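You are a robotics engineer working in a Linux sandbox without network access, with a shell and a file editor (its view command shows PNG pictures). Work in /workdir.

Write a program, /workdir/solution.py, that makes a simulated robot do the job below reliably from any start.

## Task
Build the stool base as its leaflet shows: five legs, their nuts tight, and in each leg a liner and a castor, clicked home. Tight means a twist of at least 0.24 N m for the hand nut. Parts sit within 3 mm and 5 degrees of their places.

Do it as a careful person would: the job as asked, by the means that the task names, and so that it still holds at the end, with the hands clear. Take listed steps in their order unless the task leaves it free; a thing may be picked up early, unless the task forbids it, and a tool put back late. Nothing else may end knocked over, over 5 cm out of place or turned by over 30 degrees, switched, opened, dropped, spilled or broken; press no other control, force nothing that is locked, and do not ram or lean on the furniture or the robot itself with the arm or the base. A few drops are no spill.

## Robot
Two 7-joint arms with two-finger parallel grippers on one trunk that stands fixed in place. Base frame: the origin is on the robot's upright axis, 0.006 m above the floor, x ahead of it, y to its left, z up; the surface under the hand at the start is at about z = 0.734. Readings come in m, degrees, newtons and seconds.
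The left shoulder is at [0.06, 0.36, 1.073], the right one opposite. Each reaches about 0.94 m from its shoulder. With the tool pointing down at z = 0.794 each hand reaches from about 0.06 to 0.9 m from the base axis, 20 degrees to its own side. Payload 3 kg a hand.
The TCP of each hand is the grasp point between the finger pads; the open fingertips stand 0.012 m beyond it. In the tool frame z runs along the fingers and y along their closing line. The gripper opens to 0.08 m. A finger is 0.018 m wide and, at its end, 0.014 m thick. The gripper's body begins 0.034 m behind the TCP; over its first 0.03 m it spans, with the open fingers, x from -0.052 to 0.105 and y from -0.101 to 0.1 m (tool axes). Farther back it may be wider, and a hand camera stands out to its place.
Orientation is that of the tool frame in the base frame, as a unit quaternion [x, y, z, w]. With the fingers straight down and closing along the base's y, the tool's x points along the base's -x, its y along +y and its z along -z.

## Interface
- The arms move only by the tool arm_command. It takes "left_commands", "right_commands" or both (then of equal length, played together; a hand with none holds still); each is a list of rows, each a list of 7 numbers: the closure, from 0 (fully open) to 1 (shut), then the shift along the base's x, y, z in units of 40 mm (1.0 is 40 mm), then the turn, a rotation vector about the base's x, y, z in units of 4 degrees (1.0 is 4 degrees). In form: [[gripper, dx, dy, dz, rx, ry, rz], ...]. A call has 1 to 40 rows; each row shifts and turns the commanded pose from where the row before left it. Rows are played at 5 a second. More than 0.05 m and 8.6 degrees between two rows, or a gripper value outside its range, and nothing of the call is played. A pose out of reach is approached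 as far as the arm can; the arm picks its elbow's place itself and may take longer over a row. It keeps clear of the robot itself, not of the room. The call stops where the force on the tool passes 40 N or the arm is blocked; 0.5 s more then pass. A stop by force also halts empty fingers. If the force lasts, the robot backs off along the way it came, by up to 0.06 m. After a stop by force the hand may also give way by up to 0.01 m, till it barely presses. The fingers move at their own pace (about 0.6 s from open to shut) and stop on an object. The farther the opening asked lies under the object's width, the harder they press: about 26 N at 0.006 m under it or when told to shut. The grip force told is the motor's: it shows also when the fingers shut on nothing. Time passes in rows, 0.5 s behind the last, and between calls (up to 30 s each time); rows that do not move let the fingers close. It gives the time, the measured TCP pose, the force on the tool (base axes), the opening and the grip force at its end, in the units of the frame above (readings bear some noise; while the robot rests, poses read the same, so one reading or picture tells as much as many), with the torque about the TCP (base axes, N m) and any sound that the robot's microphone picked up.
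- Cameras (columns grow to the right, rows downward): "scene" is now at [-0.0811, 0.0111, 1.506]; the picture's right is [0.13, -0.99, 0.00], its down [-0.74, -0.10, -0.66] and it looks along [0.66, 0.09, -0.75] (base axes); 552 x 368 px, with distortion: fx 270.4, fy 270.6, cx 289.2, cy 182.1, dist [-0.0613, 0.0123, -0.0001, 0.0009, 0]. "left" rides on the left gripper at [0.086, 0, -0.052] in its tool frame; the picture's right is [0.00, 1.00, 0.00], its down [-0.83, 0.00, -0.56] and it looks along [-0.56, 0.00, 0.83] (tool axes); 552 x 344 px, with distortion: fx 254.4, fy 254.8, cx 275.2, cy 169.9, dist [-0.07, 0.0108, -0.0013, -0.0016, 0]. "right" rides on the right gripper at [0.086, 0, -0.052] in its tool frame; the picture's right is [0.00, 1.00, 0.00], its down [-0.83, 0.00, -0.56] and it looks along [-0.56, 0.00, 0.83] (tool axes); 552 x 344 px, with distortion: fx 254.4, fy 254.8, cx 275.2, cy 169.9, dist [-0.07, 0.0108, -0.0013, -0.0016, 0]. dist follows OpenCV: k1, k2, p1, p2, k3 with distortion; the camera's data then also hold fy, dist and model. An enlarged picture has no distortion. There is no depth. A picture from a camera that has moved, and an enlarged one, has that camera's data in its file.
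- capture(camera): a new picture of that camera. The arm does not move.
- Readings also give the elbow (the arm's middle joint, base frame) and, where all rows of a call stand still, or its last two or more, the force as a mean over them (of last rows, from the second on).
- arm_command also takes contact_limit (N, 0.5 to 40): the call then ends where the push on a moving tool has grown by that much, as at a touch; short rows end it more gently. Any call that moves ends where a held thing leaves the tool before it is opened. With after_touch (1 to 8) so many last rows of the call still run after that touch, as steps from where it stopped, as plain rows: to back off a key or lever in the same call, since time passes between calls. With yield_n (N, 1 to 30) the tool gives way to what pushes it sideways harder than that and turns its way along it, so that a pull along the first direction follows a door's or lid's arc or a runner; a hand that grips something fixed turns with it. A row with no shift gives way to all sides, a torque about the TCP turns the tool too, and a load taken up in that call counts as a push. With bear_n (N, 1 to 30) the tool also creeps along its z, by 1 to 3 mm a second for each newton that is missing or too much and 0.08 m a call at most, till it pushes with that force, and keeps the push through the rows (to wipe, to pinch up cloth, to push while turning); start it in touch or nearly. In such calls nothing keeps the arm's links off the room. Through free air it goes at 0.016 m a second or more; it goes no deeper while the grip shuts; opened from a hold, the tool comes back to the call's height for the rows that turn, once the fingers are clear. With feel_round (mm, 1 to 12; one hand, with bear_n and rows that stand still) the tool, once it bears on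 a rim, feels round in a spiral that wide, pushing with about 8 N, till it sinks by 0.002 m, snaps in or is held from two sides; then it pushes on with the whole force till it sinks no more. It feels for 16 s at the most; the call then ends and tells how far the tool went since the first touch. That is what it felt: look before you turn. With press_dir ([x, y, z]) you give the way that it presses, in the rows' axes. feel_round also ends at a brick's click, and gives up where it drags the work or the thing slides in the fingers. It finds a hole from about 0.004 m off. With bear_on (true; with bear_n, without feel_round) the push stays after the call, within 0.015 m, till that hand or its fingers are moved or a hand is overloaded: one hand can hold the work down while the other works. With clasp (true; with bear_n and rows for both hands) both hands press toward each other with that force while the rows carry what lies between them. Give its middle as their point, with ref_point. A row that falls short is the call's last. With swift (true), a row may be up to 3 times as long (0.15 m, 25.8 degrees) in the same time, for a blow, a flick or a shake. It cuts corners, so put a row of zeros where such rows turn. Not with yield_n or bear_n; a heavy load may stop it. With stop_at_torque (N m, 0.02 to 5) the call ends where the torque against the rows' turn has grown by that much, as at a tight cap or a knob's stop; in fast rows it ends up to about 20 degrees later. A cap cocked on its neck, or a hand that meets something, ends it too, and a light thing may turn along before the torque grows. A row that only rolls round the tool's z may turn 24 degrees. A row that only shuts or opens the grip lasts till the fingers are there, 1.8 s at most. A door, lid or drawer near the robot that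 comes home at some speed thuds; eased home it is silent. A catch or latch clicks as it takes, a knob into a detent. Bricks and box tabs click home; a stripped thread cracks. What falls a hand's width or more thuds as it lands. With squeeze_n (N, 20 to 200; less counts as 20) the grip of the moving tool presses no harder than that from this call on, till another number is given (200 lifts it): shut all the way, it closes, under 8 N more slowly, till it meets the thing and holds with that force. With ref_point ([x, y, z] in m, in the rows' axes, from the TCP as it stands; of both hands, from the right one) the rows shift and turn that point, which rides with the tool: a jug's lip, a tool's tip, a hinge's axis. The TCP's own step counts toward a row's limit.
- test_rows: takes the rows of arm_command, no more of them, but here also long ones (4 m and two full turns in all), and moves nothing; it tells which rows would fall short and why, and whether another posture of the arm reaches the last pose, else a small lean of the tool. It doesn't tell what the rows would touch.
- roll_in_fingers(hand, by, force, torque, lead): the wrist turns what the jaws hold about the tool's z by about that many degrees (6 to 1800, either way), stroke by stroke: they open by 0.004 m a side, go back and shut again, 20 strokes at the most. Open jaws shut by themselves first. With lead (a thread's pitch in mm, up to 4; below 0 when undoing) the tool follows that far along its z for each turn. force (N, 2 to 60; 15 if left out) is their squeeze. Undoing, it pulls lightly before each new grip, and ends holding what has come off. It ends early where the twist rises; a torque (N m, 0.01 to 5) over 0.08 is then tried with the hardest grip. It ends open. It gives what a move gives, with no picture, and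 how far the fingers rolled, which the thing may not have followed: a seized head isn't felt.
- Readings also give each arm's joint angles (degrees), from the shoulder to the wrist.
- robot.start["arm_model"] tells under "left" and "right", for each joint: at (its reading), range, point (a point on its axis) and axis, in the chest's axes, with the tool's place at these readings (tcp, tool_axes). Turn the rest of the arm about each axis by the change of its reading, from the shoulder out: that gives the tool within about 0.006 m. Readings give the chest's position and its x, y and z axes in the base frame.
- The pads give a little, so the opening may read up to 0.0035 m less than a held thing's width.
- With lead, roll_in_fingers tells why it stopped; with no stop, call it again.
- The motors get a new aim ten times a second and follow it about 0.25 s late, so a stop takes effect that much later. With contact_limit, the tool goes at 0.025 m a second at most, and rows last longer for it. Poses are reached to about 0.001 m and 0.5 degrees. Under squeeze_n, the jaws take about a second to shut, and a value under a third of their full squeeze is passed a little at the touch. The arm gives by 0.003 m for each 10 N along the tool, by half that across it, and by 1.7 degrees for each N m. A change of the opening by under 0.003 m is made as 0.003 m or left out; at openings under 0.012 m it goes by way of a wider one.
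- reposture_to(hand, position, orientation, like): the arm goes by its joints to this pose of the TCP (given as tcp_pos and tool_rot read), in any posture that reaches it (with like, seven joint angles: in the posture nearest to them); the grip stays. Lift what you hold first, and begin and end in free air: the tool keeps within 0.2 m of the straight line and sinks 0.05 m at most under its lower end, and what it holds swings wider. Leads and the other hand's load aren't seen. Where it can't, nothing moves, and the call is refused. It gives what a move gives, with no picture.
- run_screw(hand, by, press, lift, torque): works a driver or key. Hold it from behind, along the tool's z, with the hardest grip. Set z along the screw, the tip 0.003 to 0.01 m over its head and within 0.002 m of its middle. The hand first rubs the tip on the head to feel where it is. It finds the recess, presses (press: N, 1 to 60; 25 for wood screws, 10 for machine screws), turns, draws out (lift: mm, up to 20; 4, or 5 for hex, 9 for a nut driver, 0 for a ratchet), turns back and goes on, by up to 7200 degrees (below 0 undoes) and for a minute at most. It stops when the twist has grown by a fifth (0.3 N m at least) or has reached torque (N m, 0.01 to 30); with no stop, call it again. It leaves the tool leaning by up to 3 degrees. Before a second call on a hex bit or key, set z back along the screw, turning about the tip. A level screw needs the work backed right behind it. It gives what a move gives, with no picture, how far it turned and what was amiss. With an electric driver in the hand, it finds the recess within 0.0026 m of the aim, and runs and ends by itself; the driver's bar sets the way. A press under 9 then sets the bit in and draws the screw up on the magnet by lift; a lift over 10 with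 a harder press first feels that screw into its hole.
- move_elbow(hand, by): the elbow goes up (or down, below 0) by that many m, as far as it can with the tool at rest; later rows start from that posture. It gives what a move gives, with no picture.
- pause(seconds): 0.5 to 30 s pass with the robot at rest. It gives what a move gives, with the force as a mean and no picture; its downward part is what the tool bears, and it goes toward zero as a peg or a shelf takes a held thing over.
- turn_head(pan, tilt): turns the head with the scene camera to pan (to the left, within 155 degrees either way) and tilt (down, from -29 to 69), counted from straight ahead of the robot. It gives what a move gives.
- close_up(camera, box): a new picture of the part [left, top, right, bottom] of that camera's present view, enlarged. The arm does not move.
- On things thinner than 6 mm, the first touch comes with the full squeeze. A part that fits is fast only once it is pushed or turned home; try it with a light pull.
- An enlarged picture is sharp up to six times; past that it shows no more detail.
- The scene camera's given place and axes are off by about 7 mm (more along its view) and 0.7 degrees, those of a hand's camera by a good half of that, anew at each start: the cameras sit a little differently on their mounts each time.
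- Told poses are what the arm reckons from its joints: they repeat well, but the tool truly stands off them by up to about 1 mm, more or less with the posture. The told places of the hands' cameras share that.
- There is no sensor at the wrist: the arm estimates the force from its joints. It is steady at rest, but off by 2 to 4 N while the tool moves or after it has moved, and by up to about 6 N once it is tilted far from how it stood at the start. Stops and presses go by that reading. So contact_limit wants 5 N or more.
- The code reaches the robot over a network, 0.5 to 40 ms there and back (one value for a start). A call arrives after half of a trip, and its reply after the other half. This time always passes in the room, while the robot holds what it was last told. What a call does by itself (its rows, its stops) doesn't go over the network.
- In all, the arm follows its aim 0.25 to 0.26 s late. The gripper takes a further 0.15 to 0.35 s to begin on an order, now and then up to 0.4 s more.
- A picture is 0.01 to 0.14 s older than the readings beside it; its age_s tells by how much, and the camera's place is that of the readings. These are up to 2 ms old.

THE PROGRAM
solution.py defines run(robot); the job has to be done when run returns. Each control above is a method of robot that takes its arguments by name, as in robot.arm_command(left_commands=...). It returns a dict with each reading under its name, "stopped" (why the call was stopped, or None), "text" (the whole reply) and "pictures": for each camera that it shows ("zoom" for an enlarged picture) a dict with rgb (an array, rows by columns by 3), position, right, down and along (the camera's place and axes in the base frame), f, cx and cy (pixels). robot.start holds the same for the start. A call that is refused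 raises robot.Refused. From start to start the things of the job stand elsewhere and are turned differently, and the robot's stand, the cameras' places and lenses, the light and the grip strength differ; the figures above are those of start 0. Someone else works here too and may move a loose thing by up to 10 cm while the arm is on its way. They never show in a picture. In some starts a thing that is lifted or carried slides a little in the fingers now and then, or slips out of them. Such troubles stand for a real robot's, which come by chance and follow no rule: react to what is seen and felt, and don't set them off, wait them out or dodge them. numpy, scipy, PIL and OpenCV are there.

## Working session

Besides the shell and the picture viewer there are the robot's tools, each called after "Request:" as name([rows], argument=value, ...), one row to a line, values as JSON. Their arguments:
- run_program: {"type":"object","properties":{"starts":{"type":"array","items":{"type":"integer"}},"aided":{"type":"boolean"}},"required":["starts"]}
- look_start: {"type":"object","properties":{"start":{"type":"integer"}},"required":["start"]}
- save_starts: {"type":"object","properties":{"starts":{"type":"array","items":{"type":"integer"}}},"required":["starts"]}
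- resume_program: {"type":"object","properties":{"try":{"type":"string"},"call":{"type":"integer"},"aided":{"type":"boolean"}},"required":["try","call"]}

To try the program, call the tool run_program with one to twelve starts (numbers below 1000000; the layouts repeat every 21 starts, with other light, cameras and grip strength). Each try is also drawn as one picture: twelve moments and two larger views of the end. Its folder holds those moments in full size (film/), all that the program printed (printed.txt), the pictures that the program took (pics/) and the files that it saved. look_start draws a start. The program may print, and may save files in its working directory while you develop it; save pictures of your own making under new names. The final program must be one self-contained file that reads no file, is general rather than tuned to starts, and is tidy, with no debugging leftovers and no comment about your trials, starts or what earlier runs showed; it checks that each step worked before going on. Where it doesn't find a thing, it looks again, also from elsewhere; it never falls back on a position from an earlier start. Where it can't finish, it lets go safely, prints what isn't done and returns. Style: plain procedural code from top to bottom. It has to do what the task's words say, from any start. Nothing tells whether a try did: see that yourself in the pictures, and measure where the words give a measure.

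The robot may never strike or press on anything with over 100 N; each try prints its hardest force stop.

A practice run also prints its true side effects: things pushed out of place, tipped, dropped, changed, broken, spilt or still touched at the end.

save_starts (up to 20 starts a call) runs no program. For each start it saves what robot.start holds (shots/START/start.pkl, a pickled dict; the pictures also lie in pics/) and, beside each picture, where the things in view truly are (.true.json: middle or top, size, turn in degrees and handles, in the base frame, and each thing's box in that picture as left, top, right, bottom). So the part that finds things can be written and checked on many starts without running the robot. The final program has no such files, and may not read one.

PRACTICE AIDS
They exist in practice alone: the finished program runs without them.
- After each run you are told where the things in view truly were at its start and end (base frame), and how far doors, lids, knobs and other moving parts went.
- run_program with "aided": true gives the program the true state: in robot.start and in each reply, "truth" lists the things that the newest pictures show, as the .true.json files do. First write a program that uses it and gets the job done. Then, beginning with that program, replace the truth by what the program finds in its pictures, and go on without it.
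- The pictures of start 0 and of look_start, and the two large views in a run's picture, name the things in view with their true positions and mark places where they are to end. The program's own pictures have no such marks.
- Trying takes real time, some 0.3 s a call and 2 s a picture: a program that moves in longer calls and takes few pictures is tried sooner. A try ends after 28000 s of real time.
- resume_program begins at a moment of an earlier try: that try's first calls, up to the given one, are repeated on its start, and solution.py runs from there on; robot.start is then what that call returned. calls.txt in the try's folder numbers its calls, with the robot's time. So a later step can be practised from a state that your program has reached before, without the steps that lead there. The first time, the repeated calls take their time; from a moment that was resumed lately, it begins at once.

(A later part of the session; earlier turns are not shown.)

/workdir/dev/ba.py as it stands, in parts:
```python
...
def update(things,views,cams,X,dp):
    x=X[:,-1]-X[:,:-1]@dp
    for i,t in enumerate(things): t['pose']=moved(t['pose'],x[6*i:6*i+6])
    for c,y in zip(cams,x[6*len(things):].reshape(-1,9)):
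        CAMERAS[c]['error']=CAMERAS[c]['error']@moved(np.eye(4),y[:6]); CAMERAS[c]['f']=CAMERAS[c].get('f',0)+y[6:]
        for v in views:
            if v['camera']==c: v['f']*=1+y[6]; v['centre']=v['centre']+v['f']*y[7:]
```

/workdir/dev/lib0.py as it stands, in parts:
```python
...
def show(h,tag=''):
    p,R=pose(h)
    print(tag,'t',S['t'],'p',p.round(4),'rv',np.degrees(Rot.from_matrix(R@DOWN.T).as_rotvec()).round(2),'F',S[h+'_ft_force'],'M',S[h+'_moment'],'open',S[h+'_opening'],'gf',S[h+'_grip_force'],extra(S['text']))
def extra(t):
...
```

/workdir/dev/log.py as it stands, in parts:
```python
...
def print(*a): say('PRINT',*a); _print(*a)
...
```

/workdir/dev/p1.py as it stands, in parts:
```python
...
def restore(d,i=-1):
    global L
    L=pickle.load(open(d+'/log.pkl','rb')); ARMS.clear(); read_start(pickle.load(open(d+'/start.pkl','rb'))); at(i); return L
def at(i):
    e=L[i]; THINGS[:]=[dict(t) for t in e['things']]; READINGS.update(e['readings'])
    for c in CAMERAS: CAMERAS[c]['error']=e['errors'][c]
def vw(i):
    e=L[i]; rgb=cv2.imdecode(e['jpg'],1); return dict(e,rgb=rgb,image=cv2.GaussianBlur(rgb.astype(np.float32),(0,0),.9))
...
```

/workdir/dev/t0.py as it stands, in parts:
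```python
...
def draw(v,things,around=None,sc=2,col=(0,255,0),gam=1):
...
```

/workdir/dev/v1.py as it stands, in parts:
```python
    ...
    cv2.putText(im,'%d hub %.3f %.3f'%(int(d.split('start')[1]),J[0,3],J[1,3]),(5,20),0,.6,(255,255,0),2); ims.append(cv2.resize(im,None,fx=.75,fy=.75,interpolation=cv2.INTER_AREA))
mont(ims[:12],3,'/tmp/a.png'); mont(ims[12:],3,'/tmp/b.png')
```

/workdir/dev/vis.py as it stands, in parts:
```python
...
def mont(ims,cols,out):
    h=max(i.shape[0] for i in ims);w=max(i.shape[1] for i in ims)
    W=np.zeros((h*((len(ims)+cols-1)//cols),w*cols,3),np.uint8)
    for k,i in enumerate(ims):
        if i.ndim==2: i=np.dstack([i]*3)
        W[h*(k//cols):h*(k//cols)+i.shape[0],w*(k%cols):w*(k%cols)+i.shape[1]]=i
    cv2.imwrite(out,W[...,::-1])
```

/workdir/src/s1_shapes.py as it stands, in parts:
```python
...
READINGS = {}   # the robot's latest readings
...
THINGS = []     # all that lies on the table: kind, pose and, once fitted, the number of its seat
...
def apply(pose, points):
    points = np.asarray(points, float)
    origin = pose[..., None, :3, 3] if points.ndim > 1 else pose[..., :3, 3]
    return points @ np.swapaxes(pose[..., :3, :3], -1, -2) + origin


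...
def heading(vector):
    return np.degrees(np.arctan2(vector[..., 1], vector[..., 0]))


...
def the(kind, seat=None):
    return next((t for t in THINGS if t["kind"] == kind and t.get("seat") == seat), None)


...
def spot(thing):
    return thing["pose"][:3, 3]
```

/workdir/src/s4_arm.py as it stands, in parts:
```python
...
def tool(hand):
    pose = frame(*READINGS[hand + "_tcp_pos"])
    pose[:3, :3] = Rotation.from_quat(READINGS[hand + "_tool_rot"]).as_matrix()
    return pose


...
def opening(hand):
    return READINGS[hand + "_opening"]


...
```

```bash
cd /workdir/runs; cat > ../dev/o <<'E'
#!/bin/sh
# usage: o run [grep pattern]
sed 's/  */ /g; s/\[ /[/g; s/\. / /g; s/\.\]/]/g; s/ \]/]/g; s/^ //; s/-0\([] ]\)/0\1/g; s/score //; s/slant 0 //g' /workdir/runs/$1*/out.txt | cut -d' ' -f2- | grep -E "${2:-.}" | cut -c1-${3:-200}
E
chmod +x ../dev/o; ../dev/o 019_start43 "PLAN|push|PRINT|GONE|False|heard|STOP"; echo; ../dev/o 019_start45 "PLAN|push|PRINT|GONE|False|heard|STOP|hold|sight" | head -60
cd ../dev; python3 - <<'E'
exec(open('p1.py').read())
for s in(42,43):
    L=restore('../runs/019_start%d'%s); J=the('jig')['pose']; T={}
    for i,e in enumerate(L[:-1]):
        for t in e['truth']:
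            p=apply(inv(J),t['centre'])
            if t['name']=='socket liner' and abs(norm(p[:2])-.215)<.01 and p[2]<.05: T.setdefault(round(heading(p)/36)%10,[]).append((i,t['tilt']))
    print(T)
E
```

```text
#121 inspect v64 nut [-56 404 89] 0.51>0.23 moved 19 seat None GONE err [2.4 126 55.9] tilt 82/0
#125 PLAN leg 2 leg [-66 -362 12] right cost 0.4 grip [-15 0 3] 32 0 lean 0 cam+0.0 -> 2 lean 0 cam+0.0 2s
#169 push p0 short 1.1 from [-0.1 0.2] end [0.8 -0.2 1.1 0.4 -0.4 0.1] F [1.5 -2.2 6.2] open 32.0 1:6
#173 PLAN leg 0 leg [-138 -259 13] right cost 0.0 grip [0 0 3] 32 0 lean 0 cam+0.0 -> 0 lean 0 cam+0.0 2s
#218 push p1 short 1.5 from [-0.4 -0.2] end [-0.3 -0.4 1.5 -0.1 -0.3 -0.1] F [0.5 -2.4 7.2] open 32.0 36:3 18:4 2:7
#229 PLAN nut 2 nut [-129 278 33] left cost 0.4 grip [0 0 6] 30 0 lean 0 cam-0.0 -> 2 lean 0 cam-0.0 3s
#258 push p2 short 1.2 from [0.2 -0.1] end [-0.3 -0.2 1.2 -0.1 -0.1 -0.1] F [2.3 -0.9 7.6] open 31.0 1:3 1:3 1:5 1:6 1:8
#344 PLAN nut 0 nut [-53 278 33] left cost 0.0 grip [0 0 6] 30 0 lean 0 cam+0.0 -> 0 lean 0 cam-0.0 3s
#371 push p3 short 0.6 from [-0.2 -0.2] end [0.5 0.4 0.6 0 0 -0.5] F [0.2 -0.4 6.5] open 31.0 1:4 1:6 1:6
#460 PLAN liner 2 liner [-204 337 28] right cost 1.3 grip [2 0 12] 26 0 lean 20 cam-0.3 -> 2 lean 20 cam-0.3 5s
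#498 push p4 short -0.8 from [-0.2 0.6] end [0 0 -0.8 -0.2 -0.3 0] F [2.2 0.6 28.2] open 23.5 13:6 12:9 11:10 10:13 9:15 8:19 6:18 3:18 0:19 -0:21 -1:24 -1:26 -1:27 -1:28
#525 push p5 short 0.4 from [-0.2 -0.1] end [-0.3 0 0.4 -0.2 0 0] F [1.8 1.9 33.4] open 0.0 1:4 1:8 1:10 1:14 1:18 0:19 0:23 0:28 0:30 0:30 0:33
#529 PLAN liner 0 liner [-129 337 28] left cost 0.0 grip [0 0 9] 26 0 lean 0 cam+0.0 -> 0 lean 0 cam-0.0 5s
#561 push p6 short -0.8 from [0 0.2] end [0 0.3 -0.8 0 -0.2 0] F [2.9 -0.3 28.7] open 24.3 12:4 10:7 10:10 8:13 5:15 2:14 -1:13 -1:20 -1:25 -1:28 -1:29
#584 push p7 short -0.1 from [0 -0.9] end [-0.3 -0.8 -0.1 -0.2 -0.2 0] F [-1.3 -1.7 32] open 0.0 0:8 -0:13 -0:19 -0:25 -0:31 -0:32
#595 PLAN castor 2 castor [-38 400 55] left cost 3.4 grip [-13 0 0] 45 0 lean 0 cam-0.0 -> 0 lean 0 cam-0.0 7s
#631 TEXT heard: snap
#635 push p8 short 0.7 from [0.2 -1] end [1.2 1.2 0.7 -0.6 -0.5 -0.5] F [1.5 4.3 29.1] open 45.0 3:5 2:10 1:14 1:20 1:26 1:25 1:29
#639 PLAN castor 2 castor [-171 201 23] left cost 6.2 grip [0 -16 0] 50 0 lean 0 cam+0.0 -> None lean 0 cam+0.0 6s
#666 push p9 short 0.7 from [-0.7 0] end [-0.4 0 0.7 0.1 0.1 0] F [-1.5 3.2 6.6] open 48.8 1:7
#674 PLAN castor 2 castor [-160 -115 23] right cost 4.4 grip [0 -16 0] 50 0 lean 45 cam+0.7 -> 2 lean 45 cam-0.7 2s
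#712 TEXT heard: snap
#717 push p10 short -0.3 from [-0.3 0] end [-0.2 -0.6 -0.3 -0.1 -0.2 -0.2] F [4.4 2.1 28.3] open 49.0 1:5 1:9 1:12 1:14 -0:18 -0:21 -0:27 -0:27 -0:28
#722 PRINT Not done: leg 2, leg 4, leg 5, nut 2, nut 4, nut 5, liner 2, liner 4, liner 5, castor 2, castor 4, castor 5

#91 inspect v48 nut [78 -493 17] 0.71>0.15 moved 28 seat None GONE err [137.1 -770.5 -15.9] tilt 80/0
#97 inspect v50 nut [141 -486 -2] 0.61>0.30 moved 12 seat None GONE err [200.2 -763.2 -34.5] tilt 53/0
#102 inspect v52 nut [87 -497 6] 0.61>0.32 moved 34 seat None GONE err [146.2 -773.9 -26.2] tilt 54/0
#108 inspect v54 nut [108 -487 10] 0.60>0.30 moved 10 seat None GONE err [167.2 -763.8 -23.1] tilt 68/0
#127 inspect v62 nut [181 -484 1] 0.57>0.29 moved 8 seat None GONE err [240.3 -760.7 -31.7] tilt 53/0
#160 inspect v78 nut [119 431 4] 0.62>0.32 moved 4 seat None GONE err [172 154.4 -29] tilt 89/0
#168 inspect v82 nut [31 448 34] 0.52>0.35 moved 46 seat None GONE err [83.2 170.2 1.1] tilt 53/0
#172 inspect v84 nut [83 431 18] 0.51>0.34 moved 15 seat None GONE err [135.3 154.1 -15.1] tilt 54/0
#176 PLAN leg 2 leg [5 -363 12] right cost 0.5 grip [-15 0 3] 32 0 lean 0 cam+0.0 -> 2 lean 0 cam+0.0 2s
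#192 hold v89 0.54 n75 [-0.4 -0.3 -0.3 -0.3 0.2 0.3] open 0.0319 err [-0.2 0.1 0.1] tilt 1/0
#193 sight v90 0.00 n0 [0 0 0 0]
#196 hold v91 0.57 n64 [5 -0.1 0 0 -0.7 -0.3] open 0.0319 err [5.1 -3.3 -0.1] tilt 1/0
#197 sight v92 0.38 n27 [-0.3 -0.6 -0.1 0]
#203 push p0 short 36.5 from [0.1 0.2] end [0.3 -0.5 36.5 0.5 0.1 -0.3] F [1.7 0.2 7.2] open 31.9 37:5 37:7
#206 hold v93 0.61 n49 [5.1 0.2 0 0.1 0.1 0.2] open 0.0319 err [8.5 -6.5 0.2] tilt 0/1
#209 hold v94 0.65 n54 [5.1 -0.1 -0.3 0.1 0.2 0.1] open 0.0319 err [12.9 -8.8 0.1] tilt 0/0
#212 hold v95 0.69 n55 [-0.7 0.2 0.4 -0.2 -0.8 0.4] open 0.0319 err [12.3 -8.7 0.6] tilt 1/0
#213 sight v96 0.00 n0 [0 0 0 0]
#216 hold v97 0.63 n48 [-0.1 0 -0.3 0.1 -0.4 -0.9] open 0.0319 err [12 -8.4 0.7] tilt 0/1
#217 sight v98 0.34 n101 [-0.3 1 0 0]
#225 push p1 short 38.2 from [0.7 -0.4] end [-0.5 -0.4 38.2 0.1 0.1 0] F [1 -1 6.6] open 31.9 38:5 38:7
#228 hold v99 0.62 n55 [-0.9 -0.3 0.5 0 -1.1 0.7] open 0.0319 err [10.9 -8.1 0.1] tilt 1/1
#229 sight v100 0.00 n0 [0 0 0 0]
#232 hold v101 0.66 n48 [0 0.2 -0.3 0.2 0.9 -0.7] open 0.0319 err [11.3 -8.4 1.1] tilt 1/2
#233 sight v102 0.33 n83 [-0.1 0.4 0 0]
#241 push p2 short 37.7 from [-0.8 -0.3] end [-1.3 -0.6 37.7 0.4 0.3 0] F [-0.6 0.6 8.7] open 31.9 38:5 38:9
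#244 hold v103 0.64 n48 [5 0 0.2 0 -1.2 0.6] open 0.0319 err [15.8 -11 0.6] tilt 1/1
#247 hold v104 0.62 n55 [0 -0.4 0.5 -0.1 0.3 0.1] open 0.0319 err [15.4 -10.8 0.8] tilt 1/2
#248 sight v105 0.19 n14 [0 0 0 0]
#251 hold v106 0.62 n56 [4.1 0.2 0.3 -0.1 0.2 -0.1] open 0.0319 err [18.5 -13.8 -0.1] tilt 0/2
#252 sight v107 0.35 n118 [0.3 -0.2 -0.1 0]
#260 push p3 short 38.1 from [-0.1 -0.2] end [-0.5 -0.6 38.1 0.3 0 0.2] F [1.8 -2.4 8.1] open 31.9 38:4 38:5 38:8
#263 hold v108 0.60 n48 [0 0.3 -0.1 0 -0.7 0] open 0.0319 err [18.6 -13.2 -0.1] tilt 1/1
#264 sight v109 0.18 n14 [0 0 0 0]
#267 hold v110 0.60 n49 [0 -0.3 -0.3 0 1.3 -0.5] open 0.0319 err [18.3 -12.8 1.2] tilt 1/2
#268 sight v111 0.35 n121 [-0.2 0 -0.1 0]
#277 push p4 short 37.3 from [0.2 -0.1] end [-0.6 0.2 37.3 0.2 0.2 -0.2] F [-1.4 -1.8 7.1] open 31.9 37:4 37:6 37:7
#280 hold v112 0.65 n49 [-5 -0.1 0 0 -0.4 0] open 0.0319 err [14.5 -10.3 0.2] tilt 0/0
#283 hold v113 0.65 n48 [4.8 0.2 -0.1 0.1 -0.4 0] open 0.0319 err [18.3 -13.3 1.1] tilt 1/1
#284 sight v114 0.00 n0 [0 0 0 0]
#287 hold v115 0.62 n49 [3.9 0.1 0.7 0 -0.7 0.4] open 0.0319 err [21.8 -16.3 0.2] tilt 1/1
#288 sight v116 0.43 n107 [0.2 0.3 0 0]
#294 push p5 short 39.0 from [0 0.2] end [-0.5 0.1 39 0.1 0.3 0] F [1.9 -2.1 6.5] open 31.9 39:5 39:6 39:6
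#295 PRINT leg 3: the leg could not be set in place
#298 hold v117 0.67 n50 [0 0.2 0.5 0 -0.4 0.1] open 0.0319 err [-23.2 -13.9 0.8] tilt 0/2
#301 hold v118 0.70 n52 [-2.3 -0.3 5.7 0 -9.5 -0.5] open 0.0319 err [-22.7 -13.5 -3.5] tilt 10/9
#304 hold v119 0.66 n56 [-0.3 -0.1 1.1 -0.1 -2.1 0.5] open 0.0319 err [-22.9 -13.3 -0.3] tilt 2/1
#307 hold v120 0.63 n56 [-2.4 0 5.6 0.2 -7.8 -0.2] open 0.0319 err [-22.6 -13.3 -2.9] tilt 8/7
#311 hold v121 0.66 n60 [-5.8 -0.2 -3.7 0 0.9 0.2] open 0.0319 err [0.6 -19.7 1.8] tilt 1/1
#315 hold v122 0.62 n56 [-0.2 0.2 0.4 0.2 0.3 -0.2] open 0.0319 err [-9.4 16.7 0.9] tilt 0/0
#318 hold v123 0.75 n56 [1.8 0.2 0.9 -0.2 -1.8 0.3] open 0.0319 err [-10.9 17.9 0.8] tilt 2/1
#319 STOP arm_command stopped in row 1 (right hand): the force on the tool passed its limit at 49 N (the readings are from after the stop); the commanded pose is now the me
#324 push p6 short 24.3 from [2.8 1.3] end [3.6 0.8 24.3 0 -0.5 0.1] F [1.2 -1.7 9.8] open 31.9 24:4 24:4 24:10
#328 confirm v124 leg False 0.02 [0.1 0.5 0 0 0 0.5] err [4 31.5 18.6] tilt 0/90
#332 inspect v125 leg [43 -361 29] 0.75>0.26 moved 37 seat None GONE err [-2.5 -4.5 11.1] tilt 21/90
#356 PLAN leg 2 leg [-65 -362 12] right cost 0.6 grip [-15 0 3] 32 0 lean 0 cam-0.0 -> 2 lean 0 cam-0.0 2s
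#367 hold v142 0.61 n99 [-0.6 0.1 -1 0 -0.4 0.1] open 0.0319 err [-0.3 -0.6 0.6] tilt 0/0
#368 sight v143 0.00 n0 [0 0 0 0]
#371 hold v144 0.64 n99 [-0.1 -0.3 0.7 0.2 0.4 0] open 0.0319 err [-0.2 -0.1 0.5] tilt 0/0
#372 sight v145 0.44 n35 [0.5 -0.5 0.1 0]
{9: [(116, 5), (117, 5), (118, 4), (119, 4), (120, 4), (121, 4), (122, 4), (123, 4), (124, 4), (125, 4), (126, 4), (127, 4), (128, 4), (129, 4), (130, 4), (131, 4), (132, 4), (133, 4), (134, 4), (135, 4), (136, 4), (137, 4), (138, 0), (139, 0), (140, 0), (141, 0), (142, 0), (143, 0), (144, 0)], 5: [(124, 0), (125, 0), (126, 0), (127, 0), (128, 0), (129, 0), (130, 0), (131, 0), (132, 0), (133, 0), (134, 0), (135, 0), (136, 0), (137, 0), (138, 0), (139, 0), (140, 0), (141, 0), (142, 0), (143, 0), (144, 0)]}
{9: [(115, 0), (116, 0), (117, 0), (118, 0), (119, 0), (120, 0), (121, 0), (122, 0), (123, 0), (124, 0), (125, 0), (126, 0), (127, 0), (128, 0), (129, 0), (130, 0), (131, 0), (132, 0), (133, 0), (134, 0), (135, 0), (136, 0), (137, 0), (138, 0), (139, 0), (140, 0), (141, 0), (142, 0), (143, 0), (144, 0), (145, 0), (146, 0), (147, 0), (148, 0), (149, 0)], 5: [(123, 0), (124, 0), (125, 0), (126, 0), (127, 0), (128, 0), (129, 0), (130, 0), (131, 0), (132, 0), (133, 0), (134, 0), (135, 0), (136, 0), (137, 0), (138, 0), (139, 0), (140, 0), (141, 0), (142, 0), (143, 0), (144, 0), (145, 0), (146, 0), (147, 0), (148, 0), (149, 0)]}
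```

```bash
cd /workdir/dev; ./o 019_start45 "PLAN|push|PRINT|False|heard|STOP|hold|sight" 170 | sed -n '/PLAN nut 2/,$p' | head -32; ./o 019_start45 STOP 130
cat > sv.py <<'E'
import sys; sys.argv[0]='x'
exec(open('p1.py').read())
ims=[]
for a in sys.argv[1:]:
    if '_' in a: L=restore(glob.glob('../runs/'+a+'*')[0]); continue
    raw=a.endswith('r'); i=int(a.rstrip('r')); at(i); held=[t for t in THINGS]; at(min(i+1,len(L)-1)); v=vw(i)
    if v['camera']!='scene':
        nxt=tool(v['camera']); READINGS.update(v['readings']); now=tool(v['camera'])
        for t in THINGS[2:]:
            if opening(v['camera'])<.052 and READINGS[v['camera']+'_grip_force']>10 and norm(spot(t)-nxt[:3,3])<(.065 if t['kind']=='leg' else .025) and t.get('seat') is None and abs(spot(t)[2]-nxt[2,3])<.02: t['pose']=now@inv(nxt)@t['pose']
    im=draw(v,[] if raw else [t for t in THINGS if t['kind']!='jig'],sc=1,gam=.7); cv2.putText(im,a,(5,20),0,.6,(255,255,0),2); ims.append(cv2.resize(im,(552,344)))
mont(ims,3,'/tmp/a.png')
E
python3 sv.py 019_start45 89 91 142 24 25 21
```

```text
#526 PLAN nut 2 nut [23 278 32] left cost 0.2 grip [0 0 6] 30 0 lean 0 cam+0.0 -> 2 lean 0 cam+0.0 3s
#538 hold v186 0.47 n100 [0.2 0.4 -0.3 -0.1 0.1 0.1] open 0.031 err [100.5 -309.2 111] tilt 0/0
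#539 sight v187 0.59 n372 [-0.5 -0.6 -0.1 -0.1]
#542 hold v188 0.50 n100 [0.3 0 0.3 -0.1 0.2 -0.2] open 0.031 err [99.9 -309.2 41.5] tilt 0/0
#543 sight v189 0.61 n777 [0 0.1 0.1 0]
#554 push p11 short 0.5 from [-0.4 -0.1] end [-1.1 0.8 0.5 0 0 0.1] F [-1.5 1 6.3] open 31.0 7:5 1:6
#637 PLAN nut 0 nut [-130 278 33] left cost 0.0 grip [0 0 6] 30 0 lean 0 cam+0.0 -> 0 lean 0 cam+0.0 3s
#652 hold v195 0.36 n95 [-0.8 0.7 0 -1.1 -0.5 2.3] open 0.0302 err [1 -0.4 -0.5] tilt 1/0
#653 sight v196 0.58 n589 [-0.4 -0.4 0.2 0.1]
#656 hold v197 0.37 n94 [0.3 -0.2 -0.3 0 0 2.3] open 0.0302 err [0.3 0.1 -0.6] tilt 0/2
#657 sight v198 0.55 n854 [0 0 0 0]
#668 push p12 short 0.1 from [0.4 0.8] end [0.3 0.7 0.1 0.2 -0.1 0.3] F [0.4 0 6.1] open 30.0 0:3 0:6
#750 STOP arm_command stopped in row 2 (left hand): the held thing left the tool; the commanded pose is now the measured one
#757 STOP arm_command stopped in row 4 (left hand): the force on the tool passed its limit at 63 N (the readings are from after the stop); the commanded pose is now the m
#761 STOP arm_command stopped in row 1 (left hand): the force on the tool passed its limit at 54 N (the readings are from after the stop); the commanded pose is now the m
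#773 PLAN nut 0 nut [99 278 32] left cost 0.1 grip [0 0 6] 30 0 lean 0 cam-0.0 -> 0 lean 0 cam+0.0 3s
#786 hold v204 0.49 n91 [0.5 0.7 -0.5 0.1 -0.2 0.1] open 0.0302 err [-1.4 0.1 89] tilt 0/0
#787 sight v205 0.55 n584 [1.3 -0.5 0 0.1]
#790 hold v206 0.46 n90 [0.5 -0.1 -0.1 -0.1 0 -0.1] open 0.0302 err [-0.4 -0.4 20] tilt 0/0
#791 sight v207 0.53 n863 [0 0 -0.1 0]
#798 push p13 short 10.0 from [0.1 -0.3] end [0.1 -0.3 10 -0.2 -0.3 -0.3] F [-2.2 1.1 6.1] open 30.2 10:6
#801 hold v208 0.49 n88 [-0.1 -0.2 -0.2 0.1 0.6 -0.5] open 0.0302 err [0 -0.1 88.8] tilt 1/0
#802 sight v209 0.60 n464 [0.2 -0.1 0 0]
#805 hold v210 0.50 n88 [0 0 0.1 -0.1 0 -0.4] open 0.0302 err [0.6 -0.7 18.8] tilt 0/0
#806 sight v211 0.61 n891 [-0.1 -0.1 -0.1 0]
#813 push p14 short 10.1 from [0.2 -0.2] end [0.2 -0.2 10.1 0.1 -0.2 0.2] F [-2.7 1.4 6] open 30.0 10:6
#817 hold v212 0.54 n85 [0.2 -0.2 -0.2 0.3 0 -0.7] open 0.03 err [-0.2 -1.4 88.8] tilt 0/0
#818 sight v213 0.62 n573 [0 0 0.1 0.1]
#821 hold v214 0.61 n87 [1.5 0.1 -0.7 0 0.5 -0.5] open 0.03 err [-2.1 -1.9 20.1] tilt 1/0
#822 sight v215 0.60 n893 [-0.1 -0.1 -0.1 0]
#830 push p15 short 10.9 from [0.5 -0.4] end [0.5 -0.4 10.9 -0.1 0 0] F [0.4 -0.5 6.6] open 30.0 11:6 11:7
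#833 hold v216 0.53 n89 [-0.9 0.3 0.1 0 0.4 -0.4] open 0.03 err [-0.4 -0.9 88.2] tilt 1/0
#319 STOP arm_command stopped in row 1 (right hand): the force on the tool passed its limit at 49 N (the readings are from after t
#750 STOP arm_command stopped in row 2 (left hand): the held thing left the tool; the commanded pose is now the measured one
#757 STOP arm_command stopped in row 4 (left hand): the force on the tool passed its limit at 63 N (the readings are from after th
#761 STOP arm_command stopped in row 1 (left hand): the force on the tool passed its limit at 54 N (the readings are from after th
```

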